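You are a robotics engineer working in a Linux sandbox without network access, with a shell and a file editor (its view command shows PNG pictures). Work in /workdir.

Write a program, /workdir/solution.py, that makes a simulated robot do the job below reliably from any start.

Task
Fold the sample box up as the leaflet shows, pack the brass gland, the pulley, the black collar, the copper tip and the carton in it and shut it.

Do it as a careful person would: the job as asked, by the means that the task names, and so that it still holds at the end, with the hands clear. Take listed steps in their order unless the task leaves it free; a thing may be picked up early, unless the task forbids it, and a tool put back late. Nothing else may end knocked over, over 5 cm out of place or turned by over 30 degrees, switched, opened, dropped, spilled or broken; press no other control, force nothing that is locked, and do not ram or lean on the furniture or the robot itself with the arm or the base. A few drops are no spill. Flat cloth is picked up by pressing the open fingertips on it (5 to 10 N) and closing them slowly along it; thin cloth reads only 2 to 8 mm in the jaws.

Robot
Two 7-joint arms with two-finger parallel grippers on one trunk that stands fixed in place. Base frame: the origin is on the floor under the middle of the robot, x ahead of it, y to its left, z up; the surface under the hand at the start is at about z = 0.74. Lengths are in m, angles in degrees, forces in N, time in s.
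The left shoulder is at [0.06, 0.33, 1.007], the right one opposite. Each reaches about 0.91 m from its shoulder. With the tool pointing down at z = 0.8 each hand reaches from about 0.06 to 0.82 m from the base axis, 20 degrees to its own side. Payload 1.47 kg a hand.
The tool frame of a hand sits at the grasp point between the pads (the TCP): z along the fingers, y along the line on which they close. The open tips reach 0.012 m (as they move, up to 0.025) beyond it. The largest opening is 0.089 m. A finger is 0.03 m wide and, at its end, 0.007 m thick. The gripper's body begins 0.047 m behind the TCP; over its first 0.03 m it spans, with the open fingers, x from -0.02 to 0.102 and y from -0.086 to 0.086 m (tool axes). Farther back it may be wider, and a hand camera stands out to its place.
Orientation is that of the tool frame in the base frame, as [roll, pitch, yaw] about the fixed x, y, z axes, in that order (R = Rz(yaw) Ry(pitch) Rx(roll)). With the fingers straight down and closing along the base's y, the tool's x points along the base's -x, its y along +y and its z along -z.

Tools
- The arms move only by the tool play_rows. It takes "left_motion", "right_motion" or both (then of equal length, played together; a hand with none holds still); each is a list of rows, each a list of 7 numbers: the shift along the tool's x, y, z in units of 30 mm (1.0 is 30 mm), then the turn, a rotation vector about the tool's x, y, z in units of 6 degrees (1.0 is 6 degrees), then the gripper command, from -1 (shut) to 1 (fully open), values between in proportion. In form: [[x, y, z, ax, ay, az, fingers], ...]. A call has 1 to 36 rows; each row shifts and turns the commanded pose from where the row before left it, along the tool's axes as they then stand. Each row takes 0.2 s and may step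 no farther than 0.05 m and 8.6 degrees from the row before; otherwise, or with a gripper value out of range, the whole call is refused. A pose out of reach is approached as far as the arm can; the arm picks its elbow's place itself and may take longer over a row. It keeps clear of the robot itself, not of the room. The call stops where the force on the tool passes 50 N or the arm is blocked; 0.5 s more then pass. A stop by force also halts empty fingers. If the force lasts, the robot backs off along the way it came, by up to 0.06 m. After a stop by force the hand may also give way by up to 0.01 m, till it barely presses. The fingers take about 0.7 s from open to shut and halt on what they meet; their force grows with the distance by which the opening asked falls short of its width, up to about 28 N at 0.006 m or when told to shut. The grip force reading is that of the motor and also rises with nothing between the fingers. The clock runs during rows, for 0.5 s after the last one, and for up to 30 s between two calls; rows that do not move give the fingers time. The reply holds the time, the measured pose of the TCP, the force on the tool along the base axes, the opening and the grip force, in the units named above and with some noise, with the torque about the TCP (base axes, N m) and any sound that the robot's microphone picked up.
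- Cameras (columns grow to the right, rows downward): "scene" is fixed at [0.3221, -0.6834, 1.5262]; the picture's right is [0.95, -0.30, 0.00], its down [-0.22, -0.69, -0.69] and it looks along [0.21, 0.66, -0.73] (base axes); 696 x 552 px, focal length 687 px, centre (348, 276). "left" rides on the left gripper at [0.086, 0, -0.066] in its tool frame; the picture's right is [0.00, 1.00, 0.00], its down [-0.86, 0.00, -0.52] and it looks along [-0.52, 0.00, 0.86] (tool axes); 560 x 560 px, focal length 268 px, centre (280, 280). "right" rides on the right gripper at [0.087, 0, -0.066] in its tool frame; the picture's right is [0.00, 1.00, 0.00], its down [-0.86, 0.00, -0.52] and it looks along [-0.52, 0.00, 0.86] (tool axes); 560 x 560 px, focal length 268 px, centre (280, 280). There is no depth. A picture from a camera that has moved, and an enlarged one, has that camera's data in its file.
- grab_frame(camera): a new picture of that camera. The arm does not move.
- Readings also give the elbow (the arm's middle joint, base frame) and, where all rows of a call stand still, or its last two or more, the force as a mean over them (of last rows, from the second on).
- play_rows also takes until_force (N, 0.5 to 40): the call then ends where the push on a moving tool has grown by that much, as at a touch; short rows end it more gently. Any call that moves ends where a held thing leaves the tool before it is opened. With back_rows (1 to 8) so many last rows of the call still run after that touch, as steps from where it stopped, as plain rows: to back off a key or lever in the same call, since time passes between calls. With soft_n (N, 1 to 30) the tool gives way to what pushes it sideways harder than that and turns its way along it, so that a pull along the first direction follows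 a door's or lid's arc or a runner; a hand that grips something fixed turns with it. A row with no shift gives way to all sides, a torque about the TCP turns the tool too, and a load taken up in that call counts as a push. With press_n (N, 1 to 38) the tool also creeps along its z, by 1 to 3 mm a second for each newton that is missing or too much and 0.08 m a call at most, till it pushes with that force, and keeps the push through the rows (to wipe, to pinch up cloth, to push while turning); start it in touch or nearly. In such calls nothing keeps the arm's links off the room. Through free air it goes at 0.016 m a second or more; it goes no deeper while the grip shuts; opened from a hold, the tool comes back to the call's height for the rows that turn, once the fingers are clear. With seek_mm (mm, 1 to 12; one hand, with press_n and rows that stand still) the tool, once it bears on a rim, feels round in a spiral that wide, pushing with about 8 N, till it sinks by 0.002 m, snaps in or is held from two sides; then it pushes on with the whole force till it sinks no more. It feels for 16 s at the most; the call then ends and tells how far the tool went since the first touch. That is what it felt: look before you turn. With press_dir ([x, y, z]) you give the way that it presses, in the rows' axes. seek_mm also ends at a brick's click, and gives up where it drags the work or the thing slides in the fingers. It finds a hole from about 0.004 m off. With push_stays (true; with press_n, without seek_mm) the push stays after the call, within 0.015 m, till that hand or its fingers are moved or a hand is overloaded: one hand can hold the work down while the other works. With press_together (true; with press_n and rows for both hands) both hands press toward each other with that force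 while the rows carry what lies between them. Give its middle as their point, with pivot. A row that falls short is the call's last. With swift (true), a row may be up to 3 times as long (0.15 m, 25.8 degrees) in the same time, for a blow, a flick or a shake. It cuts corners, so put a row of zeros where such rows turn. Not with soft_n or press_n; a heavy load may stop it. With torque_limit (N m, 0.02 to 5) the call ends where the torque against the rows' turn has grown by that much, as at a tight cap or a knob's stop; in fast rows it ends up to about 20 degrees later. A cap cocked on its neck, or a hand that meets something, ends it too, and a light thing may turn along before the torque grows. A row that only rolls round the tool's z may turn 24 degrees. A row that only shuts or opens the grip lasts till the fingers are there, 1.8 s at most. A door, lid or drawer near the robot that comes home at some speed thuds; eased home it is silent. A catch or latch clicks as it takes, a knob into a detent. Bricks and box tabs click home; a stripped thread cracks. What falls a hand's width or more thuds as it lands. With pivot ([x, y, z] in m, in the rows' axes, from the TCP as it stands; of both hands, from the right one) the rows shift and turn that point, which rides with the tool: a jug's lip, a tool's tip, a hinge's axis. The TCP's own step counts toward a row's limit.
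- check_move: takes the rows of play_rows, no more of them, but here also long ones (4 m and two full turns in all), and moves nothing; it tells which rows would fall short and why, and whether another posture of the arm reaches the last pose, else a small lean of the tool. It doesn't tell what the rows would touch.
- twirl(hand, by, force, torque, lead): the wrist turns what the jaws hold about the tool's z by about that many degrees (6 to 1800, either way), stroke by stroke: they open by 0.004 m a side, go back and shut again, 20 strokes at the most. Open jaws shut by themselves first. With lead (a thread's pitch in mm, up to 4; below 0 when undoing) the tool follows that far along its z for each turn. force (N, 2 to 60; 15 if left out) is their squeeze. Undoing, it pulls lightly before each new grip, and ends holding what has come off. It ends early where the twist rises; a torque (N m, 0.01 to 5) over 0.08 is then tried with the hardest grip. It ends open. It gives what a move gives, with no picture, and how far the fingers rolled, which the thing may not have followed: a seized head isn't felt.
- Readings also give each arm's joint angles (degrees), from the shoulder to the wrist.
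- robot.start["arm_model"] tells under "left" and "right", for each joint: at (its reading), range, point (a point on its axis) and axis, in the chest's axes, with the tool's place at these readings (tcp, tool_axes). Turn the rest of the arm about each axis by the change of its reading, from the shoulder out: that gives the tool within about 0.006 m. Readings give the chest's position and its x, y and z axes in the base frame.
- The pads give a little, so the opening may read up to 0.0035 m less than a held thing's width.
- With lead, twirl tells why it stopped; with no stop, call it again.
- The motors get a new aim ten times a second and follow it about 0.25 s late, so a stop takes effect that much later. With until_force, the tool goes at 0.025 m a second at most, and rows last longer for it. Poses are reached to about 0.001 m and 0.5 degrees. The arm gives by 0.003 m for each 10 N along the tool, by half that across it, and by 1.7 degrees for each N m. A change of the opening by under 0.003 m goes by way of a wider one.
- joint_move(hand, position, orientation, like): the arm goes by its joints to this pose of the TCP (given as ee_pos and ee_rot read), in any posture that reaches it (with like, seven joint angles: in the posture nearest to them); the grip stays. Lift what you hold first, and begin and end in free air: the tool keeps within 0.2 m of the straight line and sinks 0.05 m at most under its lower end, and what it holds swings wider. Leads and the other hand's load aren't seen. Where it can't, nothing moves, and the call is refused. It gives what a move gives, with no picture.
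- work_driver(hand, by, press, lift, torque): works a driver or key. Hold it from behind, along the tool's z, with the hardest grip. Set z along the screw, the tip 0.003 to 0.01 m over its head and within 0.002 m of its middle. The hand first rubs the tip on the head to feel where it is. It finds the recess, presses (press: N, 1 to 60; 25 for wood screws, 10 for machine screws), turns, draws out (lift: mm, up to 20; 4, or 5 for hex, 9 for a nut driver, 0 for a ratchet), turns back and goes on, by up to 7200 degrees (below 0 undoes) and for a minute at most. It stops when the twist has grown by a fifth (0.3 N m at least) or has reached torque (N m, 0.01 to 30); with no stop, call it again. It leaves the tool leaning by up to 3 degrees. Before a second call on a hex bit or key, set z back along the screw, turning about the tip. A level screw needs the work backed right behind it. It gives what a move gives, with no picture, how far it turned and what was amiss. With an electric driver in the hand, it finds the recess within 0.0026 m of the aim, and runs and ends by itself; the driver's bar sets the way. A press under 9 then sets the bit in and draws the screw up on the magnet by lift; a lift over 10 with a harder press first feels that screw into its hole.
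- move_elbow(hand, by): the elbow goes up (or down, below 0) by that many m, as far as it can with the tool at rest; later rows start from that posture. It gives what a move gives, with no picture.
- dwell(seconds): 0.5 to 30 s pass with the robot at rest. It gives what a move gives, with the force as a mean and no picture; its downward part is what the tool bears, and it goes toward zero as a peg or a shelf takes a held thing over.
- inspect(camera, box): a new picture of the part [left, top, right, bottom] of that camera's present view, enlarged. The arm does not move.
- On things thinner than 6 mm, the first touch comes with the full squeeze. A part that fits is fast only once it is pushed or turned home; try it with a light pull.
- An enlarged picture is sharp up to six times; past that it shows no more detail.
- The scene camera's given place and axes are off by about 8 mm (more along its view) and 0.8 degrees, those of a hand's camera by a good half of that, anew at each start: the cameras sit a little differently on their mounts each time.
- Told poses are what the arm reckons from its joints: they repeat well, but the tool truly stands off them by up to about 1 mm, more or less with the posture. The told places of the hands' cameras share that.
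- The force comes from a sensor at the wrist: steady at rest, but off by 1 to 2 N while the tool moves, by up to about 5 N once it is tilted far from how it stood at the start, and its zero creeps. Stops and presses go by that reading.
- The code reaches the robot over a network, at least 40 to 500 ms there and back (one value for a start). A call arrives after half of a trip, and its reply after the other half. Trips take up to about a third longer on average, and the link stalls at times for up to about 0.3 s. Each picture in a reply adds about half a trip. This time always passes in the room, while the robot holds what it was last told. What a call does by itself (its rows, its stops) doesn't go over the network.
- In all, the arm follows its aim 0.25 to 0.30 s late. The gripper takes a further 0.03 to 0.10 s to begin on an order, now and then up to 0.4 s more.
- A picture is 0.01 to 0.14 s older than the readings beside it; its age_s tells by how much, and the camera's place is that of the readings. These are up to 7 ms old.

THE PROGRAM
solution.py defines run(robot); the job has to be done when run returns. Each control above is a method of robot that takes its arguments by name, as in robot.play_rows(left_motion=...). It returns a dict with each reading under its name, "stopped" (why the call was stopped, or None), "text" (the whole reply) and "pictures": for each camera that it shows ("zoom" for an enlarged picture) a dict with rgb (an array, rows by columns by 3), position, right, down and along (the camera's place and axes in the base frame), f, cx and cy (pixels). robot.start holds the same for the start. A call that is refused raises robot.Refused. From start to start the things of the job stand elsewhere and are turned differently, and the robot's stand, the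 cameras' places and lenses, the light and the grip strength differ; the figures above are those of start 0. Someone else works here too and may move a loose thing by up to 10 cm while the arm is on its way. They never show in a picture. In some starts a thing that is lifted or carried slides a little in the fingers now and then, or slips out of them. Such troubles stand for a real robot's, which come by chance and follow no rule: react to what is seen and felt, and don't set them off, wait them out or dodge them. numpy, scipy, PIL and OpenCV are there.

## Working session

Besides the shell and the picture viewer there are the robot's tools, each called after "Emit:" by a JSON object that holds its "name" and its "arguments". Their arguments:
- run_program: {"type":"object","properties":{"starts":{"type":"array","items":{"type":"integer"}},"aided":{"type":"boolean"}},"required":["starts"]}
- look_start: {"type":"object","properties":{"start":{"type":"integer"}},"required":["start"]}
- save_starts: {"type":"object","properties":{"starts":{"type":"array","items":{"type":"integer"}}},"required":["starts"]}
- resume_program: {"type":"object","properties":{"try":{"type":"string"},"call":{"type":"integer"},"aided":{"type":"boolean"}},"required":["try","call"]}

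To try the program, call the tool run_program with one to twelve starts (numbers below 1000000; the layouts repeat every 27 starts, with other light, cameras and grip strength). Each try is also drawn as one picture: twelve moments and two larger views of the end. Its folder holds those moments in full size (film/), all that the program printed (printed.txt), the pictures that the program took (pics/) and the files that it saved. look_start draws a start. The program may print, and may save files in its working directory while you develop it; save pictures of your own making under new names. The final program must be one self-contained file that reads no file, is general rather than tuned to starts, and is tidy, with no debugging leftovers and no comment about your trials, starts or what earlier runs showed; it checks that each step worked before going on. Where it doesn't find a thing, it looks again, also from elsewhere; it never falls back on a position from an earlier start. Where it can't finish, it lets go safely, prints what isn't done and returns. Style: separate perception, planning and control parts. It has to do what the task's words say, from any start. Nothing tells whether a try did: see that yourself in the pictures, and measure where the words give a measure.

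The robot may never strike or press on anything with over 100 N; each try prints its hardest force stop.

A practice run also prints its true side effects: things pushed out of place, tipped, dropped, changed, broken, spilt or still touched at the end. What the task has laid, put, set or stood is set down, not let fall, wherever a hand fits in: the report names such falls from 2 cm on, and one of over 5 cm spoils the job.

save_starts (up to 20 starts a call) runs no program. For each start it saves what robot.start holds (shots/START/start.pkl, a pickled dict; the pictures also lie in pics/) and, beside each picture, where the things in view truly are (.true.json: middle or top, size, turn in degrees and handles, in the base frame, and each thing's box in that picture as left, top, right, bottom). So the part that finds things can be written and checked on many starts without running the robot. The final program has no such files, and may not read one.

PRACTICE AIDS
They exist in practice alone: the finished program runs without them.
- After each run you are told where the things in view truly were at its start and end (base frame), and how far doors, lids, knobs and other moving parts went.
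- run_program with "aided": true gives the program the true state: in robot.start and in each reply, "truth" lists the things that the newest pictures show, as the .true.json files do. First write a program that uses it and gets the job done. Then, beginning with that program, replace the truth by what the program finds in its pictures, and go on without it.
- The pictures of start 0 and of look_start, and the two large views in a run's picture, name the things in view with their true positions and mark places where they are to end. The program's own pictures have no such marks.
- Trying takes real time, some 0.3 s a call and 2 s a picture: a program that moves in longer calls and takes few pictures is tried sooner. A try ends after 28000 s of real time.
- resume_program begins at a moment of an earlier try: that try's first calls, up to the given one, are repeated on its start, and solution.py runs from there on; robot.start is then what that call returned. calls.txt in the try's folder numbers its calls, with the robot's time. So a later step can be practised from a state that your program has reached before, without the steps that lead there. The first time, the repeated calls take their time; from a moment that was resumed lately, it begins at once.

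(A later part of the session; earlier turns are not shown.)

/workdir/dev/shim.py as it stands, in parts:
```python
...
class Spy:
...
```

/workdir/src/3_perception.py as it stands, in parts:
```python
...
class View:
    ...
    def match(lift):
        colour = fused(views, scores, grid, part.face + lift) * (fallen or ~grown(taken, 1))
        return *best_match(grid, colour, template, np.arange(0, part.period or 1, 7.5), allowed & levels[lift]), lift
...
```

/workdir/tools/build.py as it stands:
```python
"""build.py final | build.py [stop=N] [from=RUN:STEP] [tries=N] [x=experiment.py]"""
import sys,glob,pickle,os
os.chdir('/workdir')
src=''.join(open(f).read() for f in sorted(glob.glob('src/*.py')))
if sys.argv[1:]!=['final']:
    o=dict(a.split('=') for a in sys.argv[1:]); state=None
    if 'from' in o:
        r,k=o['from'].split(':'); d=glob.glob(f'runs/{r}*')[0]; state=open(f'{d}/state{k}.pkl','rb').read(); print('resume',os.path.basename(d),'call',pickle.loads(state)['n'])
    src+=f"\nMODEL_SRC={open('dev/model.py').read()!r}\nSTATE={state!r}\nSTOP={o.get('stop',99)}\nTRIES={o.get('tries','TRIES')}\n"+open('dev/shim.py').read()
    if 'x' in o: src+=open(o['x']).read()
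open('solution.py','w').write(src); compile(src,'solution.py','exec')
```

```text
truly, at the start (base frame, m): sample box middle [0.552, -0.09, 0.741], turned -93.0 degrees; brass gland middle [0.752, 0.133, 0.753], turned -163.0 degrees; sample box inside top [0.554, -0.09, 0.743], turned -93.0 degrees; pulley middle [0.466, 0.223, 0.75], turned 106.0 degrees; black collar middle [0.573, 0.113, 0.749], turned -172.0 degrees; copper tip middle [0.573, -0.375, 0.755], turned 29.0 degrees; carton middle [0.681, -0.414, 0.751], turned 13.0 degrees; sample box right side middle [0.547, -0.199, 0.741], turned to 0.0 degrees (shut 90.0, open 0.0); sample box right front ear middle [0.453, -0.194, 0.741], turned to -0.0 degrees (shut 90.0, open 0.0); sample box right back ear middle [0.638, -0.203, 0.741], turned to 0.0 degrees (shut 90.0, open 0.0); sample box left front ear middle [0.463, 0.024, 0.741], turned to -0.0 degrees (shut 90.0, open 0.0); sample box left side middle [0.557, 0.019, 0.741], turned to 0.0 degrees (shut 90.0, open 0.0); sample box front wall middle [0.46, -0.085, 0.741], turned to -0.0 degrees (shut 90.0, open 0.0); sample box wall top middle [0.435, -0.084, 0.741], turned to -0.0 degrees (shut 90.0, open 0.0); sample box inner wall middle [0.409, -0.083, 0.741], turned to 0.0 degrees (shut 90.0, open 0.0); sample box back wall middle [0.644, -0.094, 0.741], turned to -0.0 degrees (shut 90.0, open 0.0)
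truly, at the end (base frame, m): sample box inside top [0.44, 0.041, 0.743], turned -89.0 degrees; sample box left side middle [0.438, 0.127, 0.764], turned to 89.6 degrees (shut 90.0, open 0.0); sample box left lid wing middle [0.443, 0.123, 0.767], turned to 88.6 degrees (shut 90.0, open 0.0); sample box wall top middle [0.373, 0.04, 0.787], turned to 81.7 degrees (shut 90.0, open 0.0); sample box front wall middle [0.369, 0.04, 0.764], turned to 89.4 degrees (shut 90.0, open 0.0); sample box inner wall middle [0.377, 0.04, 0.765], turned to 97.3 degrees (shut 90.0, open 0.0); sample box lid flap middle [0.381, 0.04, 0.763], turned to 84.6 degrees (shut 90.0, open 0.0); sample box lid middle [0.446, 0.041, 0.784], turned to 95.0 degrees (shut 90.0, open 0.0); sample box right side middle [0.44, -0.046, 0.764], turned to 89.8 degrees (shut 90.0, open 0.0); sample box right lid wing middle [0.445, -0.042, 0.767], turned to 88.8 degrees (shut 90.0, open 0.0); sample box back wall middle [0.509, 0.042, 0.764], turned to 87.3 degrees (shut 90.0, open 0.0)
truly, parts that move: sample box right side turns from 90 (shut) to 0 (open) degrees: 0 at the start, 0 to 145.3 on the way, 89.8 at the end; sample box right front ear turns from 90 (shut) to 0 (open) degrees: -0 at the start, -23.2 to 172 on the way, 89.6 at the end; sample box right back ear turns from 90 (shut) to 0 (open) degrees: 0 at the start, -23.2 to 172 on the way, 89.4 at the end; sample box left front ear turns from 90 (shut) to 0 (open) degrees: -0 at the start, -24.6 to 172 on the way, 89.6 at the end; sample box left side turns from 90 (shut) to 0 (open) degrees: 0 at the start, -0.1 to 145.9 on the way, 89.6 at the end; sample box front wall turns from 90 (shut) to 0 (open) degrees: -0 at the start, -0.2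 to 90.7 on the way, 89.4 at the end; sample box wall top turns from 90 (shut) to 0 (open) degrees: -0 at the start, -0 to 86.9 on the way, 81.7 at the end; sample box inner wall turns from 90 (shut) to 0 (open) degrees: 0 at the start, 0 to 130 on the way, 97.3 at the end
The box is packed and shut.

start 96: the program ran to its end; ended at 891 s after 483 calls; force stops 0; side effects: none; picture: runs/117_start96/film.png
truly, at the start (base frame, m): sample box middle [0.569, -0.081, 0.741], turned -68.0 degrees; brass gland middle [0.564, 0.169, 0.753], turned 125.0 degrees; sample box inside top [0.571, -0.08, 0.743], turned -68.0 degrees; pulley middle [0.579, 0.268, 0.75], turned -42.0 degrees; black collar middle [0.738, 0.188, 0.749], turned -22.0 degrees; copper tip middle [0.72, -0.325, 0.755], turned 10.0 degrees; carton middle [0.613, -0.263, 0.751], turned -141.0 degrees; sample box left side middle [0.529, 0.021, 0.741], turned to 0.0 degrees (shut 90.0, open 0.0); sample box left front ear middle [0.441, -0.015, 0.741], turned to -0.0 degrees (shut 90.0, open 0.0); sample box left back ear middle [0.613, 0.054, 0.741], turned to 0.0 degrees (shut 90.0, open 0.0); sample box front wall middle [0.484, -0.115, 0.741], turned to -0.0 degrees (shut 90.0, open 0.0); sample box wall top middle [0.46, -0.124, 0.741], turned to -0.0 degrees (shut 90.0, open 0.0); sample box inner wall middle [0.436, -0.134, 0.741], turned to 0.0 degrees (shut 90.0, open 0.0); sample box left lid wing middle [0.701, 0.078, 0.741], turned to 0.0 degrees (shut 90.0, open 0.0); sample box back wall middle [0.654, -0.047, 0.741], turned to -0.0 degrees (shut 90.0, open 0.0); sample box lid middle [0.735, -0.015, 0.741], turned to 0.0 degrees (shut 90.0, open 0.0)
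truly, at the end (base frame, m): sample box inside top [0.436, 0.03, 0.743], turned -90.0 degrees; sample box left side middle [0.434, 0.116, 0.764], turned to 89.6 degrees (shut 90.0, open 0.0); sample box left lid wing middle [0.439, 0.112, 0.767], turned to 88.7 degrees (shut 90.0, open 0.0); sample box right side middle [0.435, -0.057, 0.764], turned to 89.6 degrees (shut 90.0, open 0.0); sample box right lid wing middle [0.44, -0.052, 0.767], turned to 89.5 degrees (shut 90.0, open 0.0); sample box wall top middle [0.368, 0.03, 0.787], turned to 82.1 degrees (shut 90.0, open 0.0); sample box front wall middle [0.365, 0.03, 0.764], turned to 89.4 degrees (shut 90.0, open 0.0); sample box inner wall middle [0.372, 0.03, 0.765], turned to 96.9 degrees (shut 90.0, open 0.0); sample box lid flap middle [0.377, 0.03, 0.763], turned to 84.7 degrees (shut 90.0, open 0.0); sample box lid middle [0.442, 0.03, 0.784], turned to 94.9 degrees (shut 90.0, open 0.0); sample box back wall middle [0.505, 0.03, 0.764], turned to 87.3 degrees (shut 90.0, open 0.0)
truly, parts that move: sample box left side turns from 90 (shut) to 0 (open) degrees: 0 at the start, -0.1 to 145.6 on the way, 89.6 at the end; sample box left front ear turns from 90 (shut) to 0 (open) degrees: -0 at the start, -23.9 to 172 on the way, 89.6 at the end; sample box left back ear turns from 90 (shut) to 0 (open) degrees: 0 at the start, -23.8 to 172 on the way, 89.4 at the end; sample box front wall turns from 90 (shut) to 0 (open) degrees: -0 at the start, -0.2 to 90.7 on the way, 89.4 at the end; sample box wall top turns from 90 (shut) to 0 (open) degrees: -0 at the start, -0 to 86.9 on the way, 82.1 at the end; sample box inner wall turns from 90 (shut) to 0 (open) degrees: 0 at the start, 0 to 128.1 on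 the way, 96.9 at the end; sample box left lid wing turns from 90 (shut) to 0 (open) degrees: 0 at the start, 0 to 172 on the way, 88.7 at the end; sample box back wall turns from 90 (shut) to 0 (open) degrees: -0 at the start, -0.3 to 90.6 on the way, 87.3 at the end
The box is packed and shut.

start 125: the program ran to its end; ended at 1268 s after 601 calls; force stops 0; side effects: none; picture: runs/117_start125/film.png
truly, at the start (base frame, m): sample box middle [0.554, 0.112, 0.741], turned 85.0 degrees; brass gland middle [0.532, 0.376, 0.753], turned -179.0 degrees; sample box inside top [0.552, 0.113, 0.743], turned 85.0 degrees; pulley middle [0.519, 0.296, 0.75], turned 164.0 degrees; black collar middle [0.793, 0.331, 0.749], turned -133.0 degrees; copper tip middle [0.528, -0.158, 0.755], turned 169.0 degrees; carton middle [0.646, -0.045, 0.751], turned -166.0 degrees; sample box right back ear middle [0.473, 0.229, 0.741], turned to 0.0 degrees (shut 90.0, open 0.0); sample box right side middle [0.564, 0.221, 0.741], turned to -0.0 degrees (shut 90.0, open 0.0); sample box right lid wing middle [0.383, 0.227, 0.741], turned to 0.0 degrees (shut 90.0, open 0.0); sample box right front ear middle [0.658, 0.213, 0.741], turned to -0.0 degrees (shut 90.0, open 0.0); sample box left lid wing middle [0.365, 0.03, 0.741], turned to 0.0 degrees (shut 90.0, open 0.0); sample box left back ear middle [0.454, 0.012, 0.741], turned to 0.0 degrees (shut 90.0, open 0.0); sample box back wall middle [0.463, 0.121, 0.741], turned to -0.0 degrees (shut 90.0, open 0.0); sample box lid middle [0.377, 0.128, 0.741], turned to -0.0 degrees (shut 90.0, open 0.0); sample box left side middle [0.544, 0.004, 0.741], turned to -0.0 degrees (shut 90.0, open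 0.0)
truly, at the end (base frame, m): sample box inside top [0.449, 0.063, 0.743], turned -89.0 degrees; sample box left side middle [0.447, 0.149, 0.764], turned to 89.7 degrees (shut 90.0, open 0.0); sample box left lid wing middle [0.452, 0.145, 0.767], turned to 89.5 degrees (shut 90.0, open 0.0); sample box wall top middle [0.381, 0.062, 0.787], turned to 81.3 degrees (shut 90.0, open 0.0); sample box front wall middle [0.378, 0.062, 0.764], turned to 89.4 degrees (shut 90.0, open 0.0); sample box inner wall middle [0.385, 0.062, 0.765], turned to 97.7 degrees (shut 90.0, open 0.0); sample box lid flap middle [0.39, 0.062, 0.763], turned to 84.6 degrees (shut 90.0, open 0.0); sample box lid middle [0.455, 0.063, 0.784], turned to 94.9 degrees (shut 90.0, open 0.0); sample box back wall middle [0.518, 0.063, 0.764], turned to 87.3 degrees (shut 90.0, open 0.0); sample box right side middle [0.448, -0.024, 0.764], turned to 89.6 degrees (shut 90.0, open 0.0)
truly, parts that move: sample box right back ear turns from 90 (shut) to 0 (open) degrees: 0 at the start, -24.8 to 172 on the way, 89.4 at the end; sample box right side turns from 90 (shut) to 0 (open) degrees: -0 at the start, -0.1 to 146.1 on the way, 89.6 at the end; sample box right lid wing turns from 90 (shut) to 0 (open) degrees: 0 at the start, 0 to 172 on the way, 89.5 at the end; sample box right front ear turns from 90 (shut) to 0 (open) degrees: -0 at the start, -24.8 to 172 on the way, 89.6 at the end; sample box left lid wing turns from 90 (shut) to 0 (open) degrees: 0 at the start, 0 to 172 on the way, 89.5 at the end; sample box left back ear turns from 90 (shut) to 0 (open) degrees: 0 at the start, -24.3 to 172 on the way, 89.4 at the end; sample box back wall turns from 90 (shut) to 0 (open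) degrees: -0 at the start, -0.4 to 90.6 on the way, 87.3 at the end; sample box lid turns from 90 (shut) to 0 (open) degrees: -0 at the start, -0.7 to 95 on the way, 94.9 at the end
fold the back wall: the left hand does not reach a pose
pack the carton: the carton left the fingers
pack the carton: the carton left the fingers
The box is packed and shut.

start 100: the program ran to its end; ended at 933 s after 470 calls; force stops 0; side effects: none; picture: runs/117_start100/film.png
truly, at the start (base frame, m): sample box middle [0.413, -0.075, 0.741], turned -55.0 degrees; brass gland middle [0.544, 0.276, 0.753], turned 137.0 degrees; sample box inside top [0.415, -0.074, 0.743], turned -55.0 degrees; pulley middle [0.263, 0.084, 0.75], turned -141.0 degrees; black collar middle [0.326, 0.204, 0.749], turned -12.0 degrees; copper tip middle [0.501, -0.362, 0.755], turned 7.0 degrees; carton middle [0.403, -0.324, 0.751], turned 39.0 degrees; sample box right front ear middle [0.399, -0.219, 0.741], turned to -0.0 degrees (shut 90.0, open 0.0); sample box right side middle [0.476, -0.164, 0.741], turned to 0.0 degrees (shut 90.0, open 0.0); sample box front wall middle [0.338, -0.128, 0.741], turned to -0.0 degrees (shut 90.0, open 0.0); sample box wall top middle [0.317, -0.143, 0.741], turned to -0.0 degrees (shut 90.0, open 0.0); sample box inner wall middle [0.296, -0.158, 0.741], turned to 0.0 degrees (shut 90.0, open 0.0); sample box right back ear middle [0.551, -0.112, 0.741], turned to 0.0 degrees (shut 90.0, open 0.0); sample box left lid wing middle [0.504, 0.11, 0.741], turned to 0.0 degrees (shut 90.0, open 0.0); sample box left back ear middle [0.425, 0.066, 0.741], turned to 0.0 degrees (shut 90.0, open 0.0); sample box back wall middle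 [0.488, -0.022, 0.741], turned to -0.0 degrees (shut 90.0, open 0.0)
truly, at the end (base frame, m): sample box middle [0.37, 0.0, 0.741], turned -90.0 degrees; sample box inside top [0.371, 0.0, 0.743], turned -90.0 degrees; sample box right side middle [0.37, -0.087, 0.764], turned to 89.9 degrees (shut 90.0, open 0.0); sample box left side middle [0.37, 0.086, 0.764], turned to 89.7 degrees (shut 90.0, open 0.0); sample box right lid wing middle [0.375, -0.082, 0.766], turned to 89.5 degrees (shut 90.0, open 0.0); sample box left lid wing middle [0.375, 0.082, 0.766], turned to 89.3 degrees (shut 90.0, open 0.0); leaflet middle [0.742, -0.487, 0.873], turned -102.0 degrees; sample box wall top middle [0.304, 0.0, 0.787], turned to 81.0 degrees (shut 90.0, open 0.0); sample box lid middle [0.377, 0.0, 0.783], turned to 95.5 degrees (shut 90.0, open 0.0); sample box inner wall middle [0.308, 0.0, 0.765], turned to 98.0 degrees (shut 90.0, open 0.0); sample box front wall middle [0.3, 0.0, 0.764], turned to 89.4 degrees (shut 90.0, open 0.0); sample box lid flap middle [0.312, 0.0, 0.762], turned to 84.1 degrees (shut 90.0, open 0.0); sample box back wall middle [0.44, 0.0, 0.764], turned to 87.4 degrees (shut 90.0, open 0.0)
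truly, parts that move: sample box right front ear turns from 90 (shut) to 0 (open) degrees: -0 at the start, -23.6 to 172 on the way, 89.6 at the end; sample box right side turns from 90 (shut) to 0 (open) degrees: 0 at the start, 0 to 145.4 on the way, 89.9 at the end; sample box front wall turns from 90 (shut) to 0 (open) degrees: -0 at the start, -0.2 to 90.7 on the way, 89.4 at the end; sample box wall top turns from 90 (shut) to 0 (open) degrees: -0 at the start, -0 to 85.9 on the way, 81 at the end; sample box inner wall turns from 90 (shut) to 0 (open) degrees: 0 at the start, 0 to 124.1 on the way, 98 at the end; sample box right back ear turns from 90 (shut) to 0 (open) degrees: 0 at the start, -23.6 to 172 on the way, 89.4 at the end; sample box left lid wing turns from 90 (shut) to 0 (open) degrees: 0 at the start, 0 to 172 on the way, 89.3 at the end; sample box left back ear turns from 90 (shut) to 0 (open) degrees: 0 at the start, -22.6 to 172 on the way, 89.4 at the end
The box is packed and shut.

start 102: the program ran to its end; ended at 937 s after 490 calls; force stops 0; side effects: none; picture: runs/117_start102/film.png
truly, at the start (base frame, m): sample box middle [0.374, 0.108, 0.741], turned -114.0 degrees; brass gland middle [0.588, 0.232, 0.753], turned -80.0 degrees; sample box inside top [0.376, 0.107, 0.743], turned -114.0 degrees; pulley middle [0.307, 0.31, 0.75], turned -35.0 degrees; black collar middle [0.384, 0.278, 0.749], turned -109.0 degrees; copper tip middle [0.458, -0.208, 0.755], turned -133.0 degrees; carton middle [0.411, -0.132, 0.751], turned -159.0 degrees; sample box right lid wing middle [0.498, -0.057, 0.741], turned to 0.0 degrees (shut 90.0, open 0.0); sample box right back ear middle [0.412, -0.029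, 0.741], turned to 0.0 degrees (shut 90.0, open 0.0); sample box lid middle [0.537, 0.034, 0.741], turned to -0.0 degrees (shut 90.0, open 0.0); sample box back wall middle [0.458, 0.07, 0.741], turned to -0.0 degrees (shut 90.0, open 0.0); sample box right side middle [0.329, 0.008, 0.741], turned to 0.0 degrees (shut 90.0, open 0.0); sample box lid flap middle [0.611, 0.0, 0.741], turned to 0.0 degrees (shut 90.0, open 0.0); sample box left side middle [0.419, 0.207, 0.741], turned to 0.0 degrees (shut 90.0, open 0.0); sample box left back ear middle [0.502, 0.169, 0.741], turned to 0.0 degrees (shut 90.0, open 0.0); sample box left front ear middle [0.334, 0.246, 0.741], turned to -0.0 degrees (shut 90.0, open 0.0)
truly, at the end (base frame, m): sample box inside top [0.372, 0.099, 0.743], turned -90.0 degrees; sample box left side middle [0.37, 0.186, 0.764], turned to 89.8 degrees (shut 90.0, open 0.0); sample box left lid wing middle [0.376, 0.182, 0.766], turned to 89.1 degrees (shut 90.0, open 0.0); sample box wall top middle [0.304, 0.1, 0.787], turned to 83.1 degrees (shut 90.0, open 0.0); sample box lid middle [0.377, 0.099, 0.783], turned to 95.6 degrees (shut 90.0, open 0.0); sample box inner wall middle [0.308, 0.1, 0.765], turned to 96.0 degrees (shut 90.0, open 0.0); sample box front wall middle [0.301, 0.1, 0.764], turned to 89.4 degrees (shut 90.0, open 0.0); sample box lid flap middle [0.312, 0.1, 0.762], turned to 84.0 degrees (shut 90.0, open 0.0); sample box back wall middle [0.44, 0.099, 0.764], turned to 87.4 degrees (shut 90.0, open 0.0); sample box right side middle [0.37, 0.013, 0.764], turned to 89.7 degrees (shut 90.0, open 0.0); leaflet middle [0.763, -0.357, 0.873], turned -100.0 degrees
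truly, parts that move: sample box right lid wing turns from 90 (shut) to 0 (open) degrees: 0 at the start, 0 to 172 on the way, 89 at the end; sample box right back ear turns from 90 (shut) to 0 (open) degrees: 0 at the start, -23.8 to 172 on the way, 89.4 at the end; sample box lid turns from 90 (shut) to 0 (open) degrees: -0 at the start, -0.3 to 95.6 on the way, 95.6 at the end; sample box back wall turns from 90 (shut) to 0 (open) degrees: -0 at the start, -0.2 to 90.6 on the way, 87.4 at the end; sample box right side turns from 90 (shut) to 0 (open) degrees: 0 at the start, 0 to 145.6 on the way, 89.7 at the end; sample box lid flap turns from 90 (shut) to 0 (open) degrees: 0 at the start, 0 to 108.8 on the way, 84 at the end; sample box left side turns from 90 (shut) to 0 (open) degrees: 0 at the start, 0 to 145.6 on the way, 89.8 at the end; sample box left back ear turns from 90 (shut) to 0 (open) degrees: 0 at the start, -24.2 to 172 on the way, 89.4 at the end
The box is packed and shut.

start 108: the program ran to its end; ended at 843 s after 474 calls; force stops 1, the hardest at 50 N; side effects: none; picture: runs/117_start108/film.png
truly, at the start (base frame, m): sample box middle [0.448, 0.136, 0.741], turned -84.0 degrees; brass gland middle [0.527, 0.443, 0.753], turned -139.0 degrees; sample box inside top [0.449, 0.136, 0.743], turned -84.0 degrees; pulley middle [0.398, 0.518, 0.75], turned -86.0 degrees; black collar middle [0.461, 0.326, 0.749], turned 138.0 degrees; copper tip middle [0.463, -0.158, 0.755], turned -115.0 degrees; carton middle [0.54, -0.308, 0.751], turned -103.0 degrees; sample box right front ear middle [0.366, 0.018, 0.741], turned to -0.0 degrees (shut 90.0, open 0.0); sample box left side middle [0.436, 0.245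, 0.741], turned to 0.0 degrees (shut 90.0, open 0.0); sample box left back ear middle [0.527, 0.254, 0.741], turned to 0.0 degrees (shut 90.0, open 0.0); sample box right side middle [0.46, 0.028, 0.741], turned to 0.0 degrees (shut 90.0, open 0.0); sample box left front ear middle [0.342, 0.234, 0.741], turned to -0.0 degrees (shut 90.0, open 0.0); sample box left lid wing middle [0.617, 0.254, 0.741], turned to 0.0 degrees (shut 90.0, open 0.0); sample box front wall middle [0.356, 0.126, 0.741], turned to -0.0 degrees (shut 90.0, open 0.0); sample box right back ear middle [0.55, 0.038, 0.741], turned to 0.0 degrees (shut 90.0, open 0.0); sample box wall top middle [0.331, 0.123, 0.741], turned to -0.0 degrees (shut 90.0, open 0.0)
truly, at the end (base frame, m): sample box inside top [0.371, 0.17, 0.743], turned -90.0 degrees; sample box left side middle [0.369, 0.257, 0.764], turned to 89.6 degrees (shut 90.0, open 0.0); sample box left lid wing middle [0.374, 0.252, 0.767], turned to 88.6 degrees (shut 90.0, open 0.0); sample box wall top middle [0.304, 0.17, 0.787], turned to 81.2 degrees (shut 90.0, open 0.0); sample box lid middle [0.377, 0.17, 0.784], turned to 94.9 degrees (shut 90.0, open 0.0); sample box inner wall middle [0.308, 0.17, 0.765], turned to 97.8 degrees (shut 90.0, open 0.0); sample box lid flap middle [0.312, 0.17, 0.763], turned to 84.6 degrees (shut 90.0, open 0.0); sample box front wall middle [0.3, 0.17, 0.764], turned to 89.4 degrees (shut 90.0, open 0.0); sample box back wall middle [0.44, 0.17, 0.764], turned to 87.3 degrees (shut 90.0, open 0.0); sample box right lid wing middle [0.375, 0.088, 0.767], turned to 88.6 degrees (shut 90.0, open 0.0); sample box right side middle [0.37, 0.083, 0.764], turned to 89.7 degrees (shut 90.0, open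 0.0)
truly, parts that move: sample box right front ear turns from 90 (shut) to 0 (open) degrees: -0 at the start, -23.8 to 172 on the way, 89.6 at the end; sample box left side turns from 90 (shut) to 0 (open) degrees: 0 at the start, -0.1 to 145.1 on the way, 89.6 at the end; sample box left back ear turns from 90 (shut) to 0 (open) degrees: 0 at the start, -22.5 to 172 on the way, 89.4 at the end; sample box right side turns from 90 (shut) to 0 (open) degrees: 0 at the start, 0 to 145.5 on the way, 89.7 at the end; sample box left front ear turns from 90 (shut) to 0 (open) degrees: -0 at the start, -22.5 to 172 on the way, 89.6 at the end; sample box left lid wing turns from 90 (shut) to 0 (open) degrees: 0 at the start, 0 to 172 on the way, 88.6 at the end; sample box front wall turns from 90 (shut) to 0 (open) degrees: -0 at the start, -0.2 to 90.7 on the way, 89.4 at the end; sample box right back ear turns from 90 (shut) to 0 (open) degrees: 0 at the start, -23.8 to 172 on the way, 89.4 at the end
The box is packed and shut.

start 110: the program ran to its end; ended at 951 s after 473 calls; force stops 0; side effects: none; picture: runs/117_start110/film.png
truly, at the start (base frame, m): sample box middle [0.517, 0.013, 0.741], turned -73.0 degrees; brass gland middle [0.287, 0.233, 0.753], turned -8.0 degrees; sample box inside top [0.518, 0.013, 0.743], turned -73.0 degrees; pulley middle [0.32, 0.313, 0.75], turned 102.0 degrees; black collar middle [0.419, 0.203, 0.749], turned -40.0 degrees; copper tip middle [0.546, -0.398, 0.755], turned -26.0 degrees; carton middle [0.326, -0.368, 0.751], turned 86.0 degrees; sample box right front ear middle [0.459, -0.119, 0.741], turned to -0.0 degrees (shut 90.0, open 0.0); sample box right side middle [0.549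, -0.092, 0.741], turned to 0.0 degrees (shut 90.0, open 0.0); sample box inner wall middle [0.38, -0.029, 0.741], turned to 0.0 degrees (shut 90.0, open 0.0); sample box wall top middle [0.404, -0.022, 0.741], turned to -0.0 degrees (shut 90.0, open 0.0); sample box front wall middle [0.429, -0.014, 0.741], turned to -0.0 degrees (shut 90.0, open 0.0); sample box left side middle [0.484, 0.117, 0.741], turned to 0.0 degrees (shut 90.0, open 0.0); sample box left front ear middle [0.394, 0.089, 0.741], turned to -0.0 degrees (shut 90.0, open 0.0); sample box left back ear middle [0.572, 0.144, 0.741], turned to 0.0 degrees (shut 90.0, open 0.0); sample box right back ear middle [0.636, -0.065, 0.741], turned to 0.0 degrees (shut 90.0, open 0.0)
truly, at the end (base frame, m): sample box inside top [0.369, 0.061, 0.743], turned -89.0 degrees; sample box left side middle [0.367, 0.148, 0.764], turned to 89.6 degrees (shut 90.0, open 0.0); sample box left lid wing middle [0.372, 0.144, 0.767], turned to 89.1 degrees (shut 90.0, open 0.0); sample box wall top middle [0.302, 0.061, 0.787], turned to 82.8 degrees (shut 90.0, open 0.0); sample box lid middle [0.375, 0.061, 0.784], turned to 95.0 degrees (shut 90.0, open 0.0); leaflet middle [0.704, -0.418, 0.873], turned -91.0 degrees; sample box inner wall middle [0.305, 0.061, 0.765], turned to 96.3 degrees (shut 90.0, open 0.0); sample box lid flap middle [0.31, 0.061, 0.763], turned to 84.6 degrees (shut 90.0, open 0.0); sample box front wall middle [0.298, 0.061, 0.764], turned to 89.4 degrees (shut 90.0, open 0.0); sample box back wall middle [0.438, 0.062, 0.764], turned to 87.3 degrees (shut 90.0, open 0.0); sample box right side middle [0.369, -0.025, 0.764], turned to 89.8 degrees (shut 90.0, open 0.0); sample box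 right lid wing middle [0.374, -0.021, 0.767], turned to 89.3 degrees (shut 90.0, open 0.0)
truly, parts that move: sample box right front ear turns from 90 (shut) to 0 (open) degrees: -0 at the start, -25 to 172 on the way, 89.6 at the end; sample box right side turns from 90 (shut) to 0 (open) degrees: 0 at the start, 0 to 146 on the way, 89.8 at the end; sample box inner wall turns from 90 (shut) to 0 (open) degrees: 0 at the start, 0 to 124.3 on the way, 96.3 at the end; sample box wall top turns from 90 (shut) to 0 (open) degrees: -0 at the start, -0 to 86.4 on the way, 82.8 at the end; sample box front wall turns from 90 (shut) to 0 (open) degrees: -0 at the start, -0.2 to 90.7 on the way, 89.4 at the end; sample box left side turns from 90 (shut) to 0 (open) degrees: 0 at the start, 0 to 144.6 on the way, 89.6 at the end; sample box left front ear turns from 90 (shut) to 0 (open) degrees: -0 at the start, -21.5 to 172 on the way, 89.6 at the end; sample box left back ear turns from 90 (shut) to 0 (open) degrees: 0 at the start, -21.5 to 172 on the way, 89.4 at the end
The box is packed and shut.

start 112: the program ran to its end; ended at 924 s after 522 calls; force stops 0; side effects: none; picture: runs/117_start112/film.png
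truly, at the start (base frame, m): sample box middle [0.53, -0.056, 0.741], turned -99.0 degrees; brass gland middle [0.538, 0.11, 0.753], turned -124.0 degrees; sample box inside top [0.532, -0.056, 0.743], turned -99.0 degrees; pulley middle [0.399, 0.075, 0.75], turned -109.0 degrees; black collar middle [0.574, 0.18, 0.749], turned -24.0 degrees; copper tip middle [0.633, -0.356, 0.755], turned -161.0 degrees; carton middle [0.491, -0.388, 0.751], turned 17.0 degrees; sample box left front ear middle [0.454, 0.066, 0.741], turned to -0.0 degrees (shut 90.0, open 0.0); sample box left side middle [0.547, 0.052, 0.741], turned to 0.0 degrees (shut 90.0, open 0.0); sample box right front ear middle [0.42, -0.149, 0.741], turned to -0.0 degrees (shut 90.0, open 0.0); sample box right side middle [0.514, -0.164, 0.741], turned to 0.0 degrees (shut 90.0, open 0.0); sample box wall top middle [0.414, -0.038, 0.741], turned to -0.0 degrees (shut 90.0, open 0.0); sample box inner wall middle [0.389, -0.034, 0.741], turned to 0.0 degrees (shut 90.0, open 0.0); sample box front wall middle [0.44, -0.042, 0.741], turned to -0.0 degrees (shut 90.0, open 0.0); sample box left back ear middle [0.637, 0.038, 0.741], turned to 0.0 degrees (shut 90.0, open 0.0); sample box right back ear middle [0.604, -0.178, 0.741], turned to 0.0 degrees (shut 90.0, open 0.0)
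truly, at the end (base frame, m): sample box inside top [0.406, 0.021, 0.743], turned -90.0 degrees; sample box left side middle [0.404, 0.108, 0.764], turned to 89.6 degrees (shut 90.0, open 0.0); sample box left lid wing middle [0.409, 0.104, 0.767], turned to 88.2 degrees (shut 90.0, open 0.0); sample box right side middle [0.404, -0.065, 0.764], turned to 89.7 degrees (shut 90.0, open 0.0); sample box right lid wing middle [0.409, -0.061, 0.767], turned to 88.1 degrees (shut 90.0, open 0.0); sample box wall top middle [0.338, 0.021, 0.787], turned to 81.8 degrees (shut 90.0, open 0.0); sample box lid middle [0.412, 0.021, 0.784], turned to 95.0 degrees (shut 90.0, open 0.0); sample box inner wall middle [0.342, 0.021, 0.765], turned to 97.5 degrees (shut 90.0, open 0.0); sample box front wall middle [0.335, 0.021, 0.764], turned to 89.4 degrees (shut 90.0, open 0.0); sample box lid flap middle [0.347, 0.021, 0.763], turned to 84.3 degrees (shut 90.0, open 0.0); sample box back wall middle [0.475, 0.021, 0.764], turned to 87.3 degrees (shut 90.0, open 0.0)
truly, parts that move: sample box left front ear turns from 90 (shut) to 0 (open) degrees: -0 at the start, -25.4 to 172 on the way, 89.6 at the end; sample box left side turns from 90 (shut) to 0 (open) degrees: 0 at the start, 0 to 146.1 on the way, 89.6 at the end; sample box right front ear turns from 90 (shut) to 0 (open) degrees: -0 at the start, -22.8 to 172 on the way, 89.6 at the end; sample box right side turns from 90 (shut) to 0 (open) degrees: 0 at the start, 0 to 145.2 on the way, 89.7 at the end; sample box wall top turns from 90 (shut) to 0 (open) degrees: -0 at the start, -0 to 86.5 on the way, 81.8 at the end; sample box inner wall turns from 90 (shut) to 0 (open) degrees: 0 at the start, 0 to 126.8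 on the way, 97.5 at the end; sample box front wall turns from 90 (shut) to 0 (open) degrees: -0 at the start, -0.2 to 90.7 on the way, 89.4 at the end; sample box left back ear turns from 90 (shut) to 0 (open) degrees: 0 at the start, -25.4 to 172 on the way, 89.4 at the end
pack the copper tip: the right hand does not reach a pose
The box is packed and shut.

start 117: the program ran to its end; ended at 1118 s after 541 calls; force stops 0; side effects: none; picture: runs/117_start117/film.png
truly, at the start (base frame, m): sample box middle [0.595, 0.017, 0.741], turned -58.0 degrees; brass gland middle [0.461, 0.175, 0.753], turned -93.0 degrees; sample box inside top [0.596, 0.018, 0.743], turned -58.0 degrees; pulley middle [0.309, 0.086, 0.75], turned 33.0 degrees; black collar middle [0.554, 0.241, 0.749], turned 77.0 degrees; copper tip middle [0.448, -0.405, 0.755], turned -139.0 degrees; sample box left front ear middle [0.457, 0.059, 0.741], turned to -0.0 degrees (shut 90.0, open 0.0); sample box right front ear middle [0.573, -0.126, 0.741], turned to -0.0 degrees (shut 90.0, open 0.0); sample box left side middle [0.537, 0.109, 0.741], turned to 0.0 degrees (shut 90.0, open 0.0); sample box left back ear middle [0.615, 0.157, 0.741], turned to 0.0 degrees (shut 90.0, open 0.0); leaflet middle [0.774, -0.421, 0.873], turned -83.0 degrees; sample box right side middle [0.653, -0.076, 0.741], turned to 0.0 degrees (shut 90.0, open 0.0); sample box inner wall middle [0.474, -0.059, 0.741], turned to 0.0 degrees (shut 90.0, open 0.0); sample box front wall middle [0.517, -0.032, 0.741], turned to -0.0 degrees (shut 90.0, open 0.0); sample box wall top middle [0.495, -0.046, 0.741], turned to -0.0 degrees (shut 90.0, open 0.0); sample box back wall middle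 [0.673, 0.065, 0.741], turned to -0.0 degrees (shut 90.0, open 0.0)
truly, at the end (base frame, m): sample box left side middle [0.361, 0.107, 0.764], turned to 89.7 degrees (shut 90.0, open 0.0); sample box left lid wing middle [0.366, 0.103, 0.766], turned to 89.8 degrees (shut 90.0, open 0.0); sample box right side middle [0.361, -0.066, 0.764], turned to 90.0 degrees (shut 90.0, open 0.0); sample box wall top middle [0.295, 0.021, 0.787], turned to 82.9 degrees (shut 90.0, open 0.0); sample box lid middle [0.368, 0.021, 0.783], turned to 95.4 degrees (shut 90.0, open 0.0); sample box inner wall middle [0.299, 0.021, 0.765], turned to 96.1 degrees (shut 90.0, open 0.0); sample box lid flap middle [0.303, 0.021, 0.762], turned to 84.2 degrees (shut 90.0, open 0.0); sample box front wall middle [0.292, 0.021, 0.764], turned to 89.4 degrees (shut 90.0, open 0.0); sample box back wall middle [0.431, 0.02, 0.764], turned to 87.4 degrees (shut 90.0, open 0.0); leaflet middle [0.774, -0.421, 0.873], turned -83.0 degrees
truly, parts that move: sample box left front ear turns from 90 (shut) to 0 (open) degrees: -0 at the start, -24.1 to 172 on the way, 89.6 at the end; sample box right front ear turns from 90 (shut) to 0 (open) degrees: -0 at the start, -24.2 to 172 on the way, 89.6 at the end; sample box left side turns from 90 (shut) to 0 (open) degrees: 0 at the start, -0.1 to 145.6 on the way, 89.7 at the end; sample box left back ear turns from 90 (shut) to 0 (open) degrees: 0 at the start, -24.1 to 172 on the way, 89.4 at the end; sample box right side turns from 90 (shut) to 0 (open) degrees: 0 at the start, 0 to 145.6 on the way, 90 at the end; sample box inner wall turns from 90 (shut) to 0 (open) degrees: 0 at the start, 0 to 124.8 on the way, 96.1 at the end; sample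 box front wall turns from 90 (shut) to 0 (open) degrees: -0 at the start, -0.2 to 90.7 on the way, 89.4 at the end; sample box wall top turns from 90 (shut) to 0 (open) degrees: -0 at the start, -0 to 85.6 on the way, 82.9 at the end
pack the pulley: the pulley left the fingers
pack the brass gland: the brass gland left the fingers
The box is packed and shut.
```

```bash
cd /workdir; for s in 80 108; do echo == $s; grep -n -i "stop\|force" runs/117_start$s/calls.txt | grep -v "until_force" | head -10; done; head -c 1200 runs/117_start80/calls.txt; ls runs/117_start80 runs/117_start80/film
```

```text
== 80
== 108
1 1.2 s play_rows
2 6.6 s play_rows
3 6.7 s grab_frame
4 6.9 s grab_frame
5 12.3 s play_rows
6 12.4 s grab_frame
7 12.6 s grab_frame
8 14.6 s play_rows
9 14.7 s grab_frame
10 14.8 s grab_frame
11 19.2 s play_rows
12 19.3 s grab_frame
13 19.4 s grab_frame
14 31.1 s play_rows
15 32.1 s play_rows
16 37.5 s play_rows
17 37.6 s grab_frame
18 38.6 s play_rows
19 41.0 s play_rows
20 42.9 s play_rows
21 43.9 s play_rows
22 45.2 s play_rows
23 47.5 s play_rows
24 50.7 s play_rows
25 52.7 s play_rows
26 53.9 s play_rows
27 55.1 s play_rows
28 57.0 s play_rows
29 59.6 s play_rows
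30 59.8 s grab_frame
31 60.9 s play_rows
32 63.4 s play_rows
33 64.6 s play_rows
34 65.6 s play_rows
35 66.8 s play_rows
36 69.8 s play_rows
37 72.8 s play_rows
38 75.0 s play_rows
39 76.2 s play_rows
40 77.4 s play_rows
41 79.1 s play_rows
42 82.0 s play_rows
43 82.1 s grab_frame
44 83.0 s play_rows
45 85.5 s play_rows
46 87.4 s play_rows
47 88.4 s play_rows
48 89.6 s play_rows
49 92.3 s play_rows
50 95.4 s play_rows
51 96.6 s play_rows
52 97.8 s play_rows
53 99.0 s play_rows
54 100.8 s play_rows
55 104.0 s play_rows
56 104.0 s grab_frame
57 104.2 s grab_frame
58 107.1 s play_rows
59 109.0 s play_rows
60 111.0 s plaruns/117_start80:
calls.txt
film
film.png
pics
printed.txt
solution.py

runs/117_start80/film:
00_0s.png
01_43s.png
02_70s.png
03_107s.png
04_161s.png
05_227s.png
06_286s.png
07_394s.png
08_551s.png
09_722s.png
10_804s.png
11_938s.png
```

View /workdir/runs/117_start125/film.png

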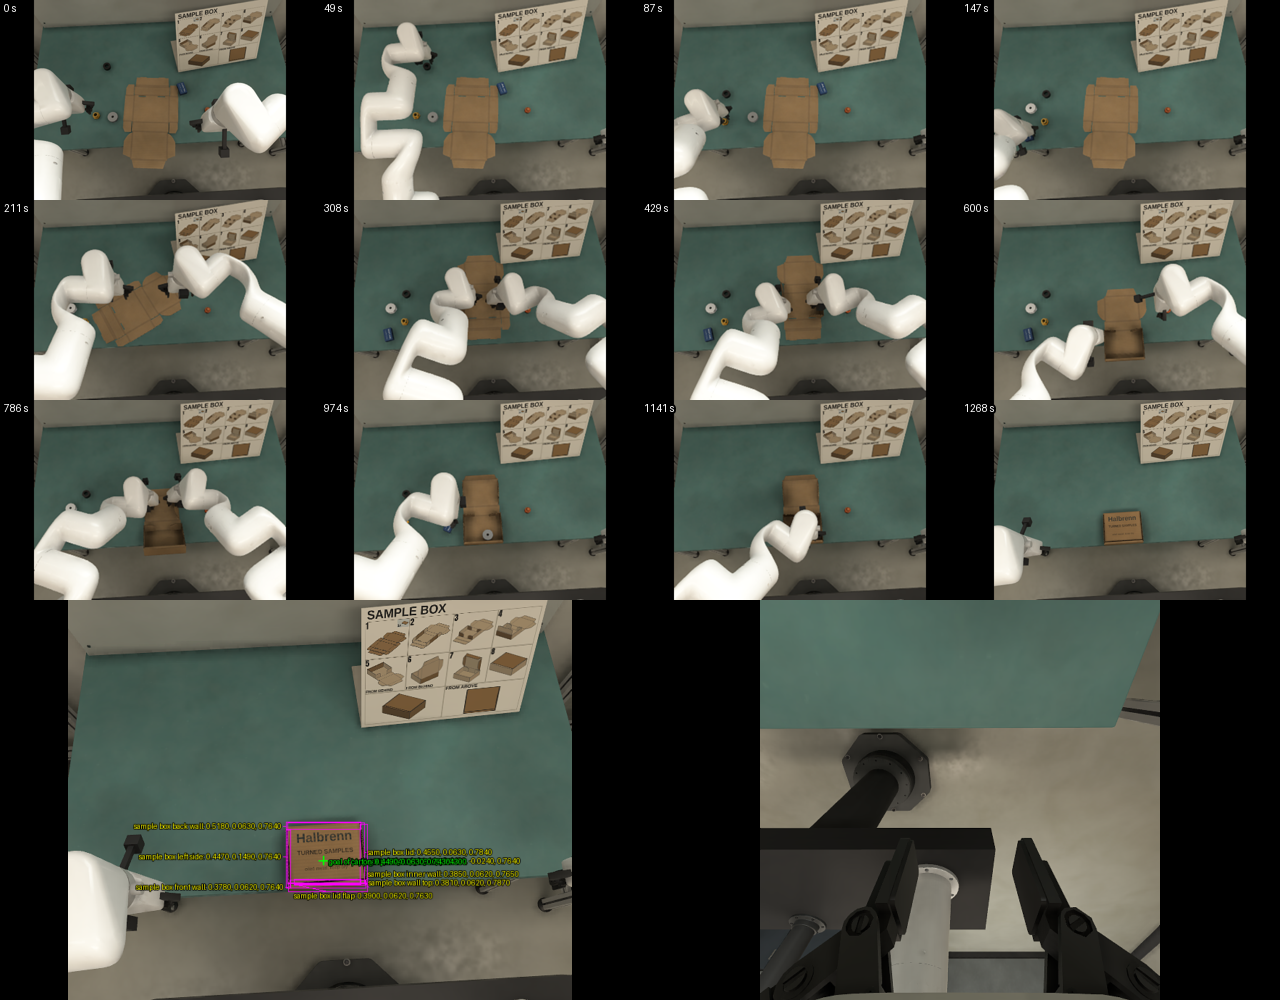

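```bash
cd /workdir; ls runs/117_start125/pics | tail -22 | tr '\n' ' '; cat > tools/endcheck.py <<'EOF'
import sys,glob,os,re
from PIL import Image, ImageDraw
run=sys.argv[1]
dirs=sorted(glob.glob(f'/workdir/runs/{run}_start*'),key=lambda d:int(d.split('start')[1]))
S=300
im=Image.new('RGB',(4*S,S*((len(dirs)+3)//4)))
for i,d in enumerate(dirs):
    pics=sorted(glob.glob(d+'/pics/*.png'),key=lambda p:int(re.match(r'\d+',os.path.basename(p))[0]))
    names=[os.path.basename(p) for p in pics]
    k=max(j for j in range(len(names)-1) if 'left' in names[j] and 'left' in names[j+1])
    p=Image.open(pics[k]).convert('RGB').crop((100,60,460,420)).resize((S,S))
    ImageDraw.Draw(p).text((4,4),d.split('/')[-1]+' '+names[k],fill='yellow')
    im.paste(p,(S*(i%4),S*(i//4)))
im.save('/tmp/endcheck.png')
EOF
python3 tools/endcheck.py 117
```

```text
584_left.json 584_left.png 585_right.json 585_right.png 590_left.json 590_left.png 594_right.json 594_right.png 607_left.json 607_left.png 608_right.json 608_right.png 612_left.json 612_left.png 621_left.json 621_left.png 622_right.json 622_right.png 653_left.json 653_left.png 654_right.json 654_right.png 
```

View /tmp/endcheck.png

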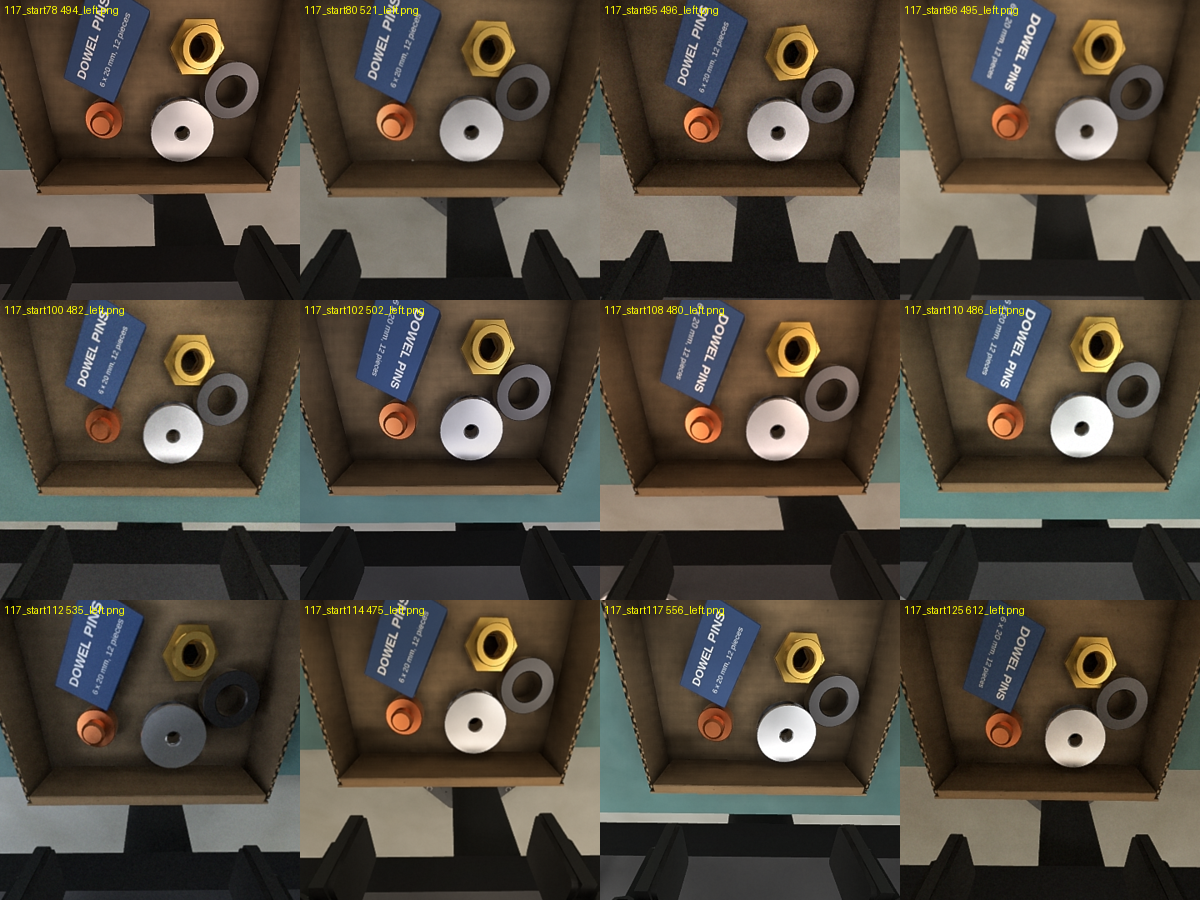

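```bash
cd /workdir; cat > dev/exp.py <<'EOF'
def experiment(job):
    return 0
_j=Spy.joints
Spy.joints=lambda s,h,o:(' J'+str([round(x) for x in o[h+'_joint angles']]).replace(' ',''))
EOF
python3 tools/build.py stop=2 x=dev/exp.py; grep -n "def plan_stroke" -B45 -A28 src/4_planning.py
```

```text
364-    def both(make, *values):
365-        return [(hand, make(hand, *values)) for hand in HANDS]
366-    over_tray, over_lid, beside_box = Lookout(30, 140, True), Lookout(130, 180, True), Lookout(45, 180, False)
367-    poses = both(lambda hand: edge_pose(SIDE[hand], U)) + both(lambda hand: ear_poses(hand, 1, 80)[0][0])
368-    poses += both(floor_holder_pose) + both(watch_pose, over_tray) + both(watch_pose, over_tray._replace(inward=False))
369-    poses += [("right", inner_wall_grip(90, 30)), ("left", ears_press(76))]
370-    least_x = max(440, table.near + 180)
371-    walls = choose_place(table, poses, blank_rim(), least_x, (least_x, np.clip(blank.y, 0, 100)))
372-
373-    poses = both(lambda hand: raised(edge_pose(WING[hand], U), TRAVEL_HEIGHT)) + both(lid_holder_pose)
374-    poses += both(watch_pose, over_lid) + [("left", tipping_grip(TIPPED))]
375-    poses += [("left", raised(edge_pose(FLAP, V), height)) for height in (0, TRAVEL_HEIGHT)]
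376-    least_x = max(370, table.near + 75)
377-    flaps = choose_place(table, poses, blank_rim(), max(330, table.near - 20), (least_x, walls.y))
378-
379-    poses = both(lambda hand: tip_pose((27, -57 if hand == "left" else 36, 10), tool_axes(U), 40))
380-    poses += [("left", shifted(lid_push(30, 30), (22, 0, 70))), ("right", shifted(backstop_pose(), 25 * U))]
381-    packing = choose_place(table, poses, np.zeros((1, 3)), max(370, table.near + 45), (least_x, flaps.y))
382-    return [Station(walls, over_tray, rectangle(-215, 150, -185, 185) + rectangle(150, 295, -135, 135)),
383-            Station(flaps, over_lid, rectangle(-110, 240, -165, 165) + rectangle(240, 325, -80, 80)),
384-            Station(packing, beside_box, rectangle(-110, 260, -130, 130))]
385-
386-
387-def work_area(stations):
388-    """Solids over the part of the table on which the box and the hands round it will move."""
389-    areas = [station.place.to_base(prism(station.area, 0, 100)) for station in stations]
390-    return [np.vstack(pair) for pair in zip(areas, areas[1:] or areas)]
391-
392-
393-def swept_area(way):
394-    areas = [place.to_base(blank_rim() + 100 * W) for place in way]
395-    return [np.vstack(pair) for pair in zip(areas, areas[1:])]
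396-
397-
398-def press_pairs(place, table):
399-    """Which of the PRESS_POINTS the left hand (rows) and the right hand (columns) can press at the same time."""
400-    points = place.to_base(PRESS_POINTS)
401-    free = points[:, 0] > max(table.near + 15, 240)
402-    for solid in standing_solids(table):
403-        free &= distances(points + 45 * U, solid) > 85
404-    left, right = (free & (reach_margin(hand, tip_pose(points + 80 * W, DOWN, 0)) > 5) for hand in HANDS)
405-    apart = points[:, None] - points
406-    return left[:, None] & right & (apart[..., 1] > 110) & (np.linalg.norm(apart, axis=-1) > 200)
407-
408-
409:def plan_stroke(way, table):
410-    """How far along its way both hands, pressing on the blank, can take it, and their poses for that, row by row.
411-    They aim a little beyond the end, because the arms give way to the blank's drag."""
412-    lasting = np.cumprod([press_pairs(place, table) for place in way], axis=0).sum(0)
413-    way = way[:lasting.max()]
414-    if len(way) < 2:
415-        raise Trouble("the hands do not reach the blank together")
416-    middle = way[len(way) // 2]
417-    y = middle.to_base(PRESS_POINTS)[:, 1]
418-    points = PRESS_POINTS[list(np.unravel_index(np.argmax(1000 * lasting + y[:, None] - y), lasting.shape))]
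419-    places = way[:1]
420-    for a, b in itertools.pairwise(way):
421-        count = int(np.linalg.norm(b.to_base(points) - a.to_base(points), axis=1).max() / 6) + 1
422-        places += [Place(*key) for key in np.linspace(a, b, count + 1)[1:]]
423-    stroke = {hand: [placed(place, tip_pose(point, tool_axes(bearing(-middle.yaw)), 0)) for place in places]
424-              for hand, point in zip(HANDS, points)}
425-    for poses in stroke.values():
426-        step = poses[-1].tcp - poses[-2].tcp
427-        poses[-1] = shifted(poses[-1], 5 * step / max(np.linalg.norm(step), 2.5))
428-    return way[-1], stroke
429-
430-
431-def plan_slide(box, goal, table, parts=()):
432-    """The places that the blank passes: it is turned on the way or, if need be, aside."""
433-    def way(via, angle):
434-        def at(middle, yaw):
435-            return Place(*(middle - 56 * bearing(yaw)[:2]), yaw)
436-        keys = [(*place.to_base(56 * U)[:2], box.yaw + a) for place, a in ((box, 0), (goal, angle))]
437-        if via is not None:
```

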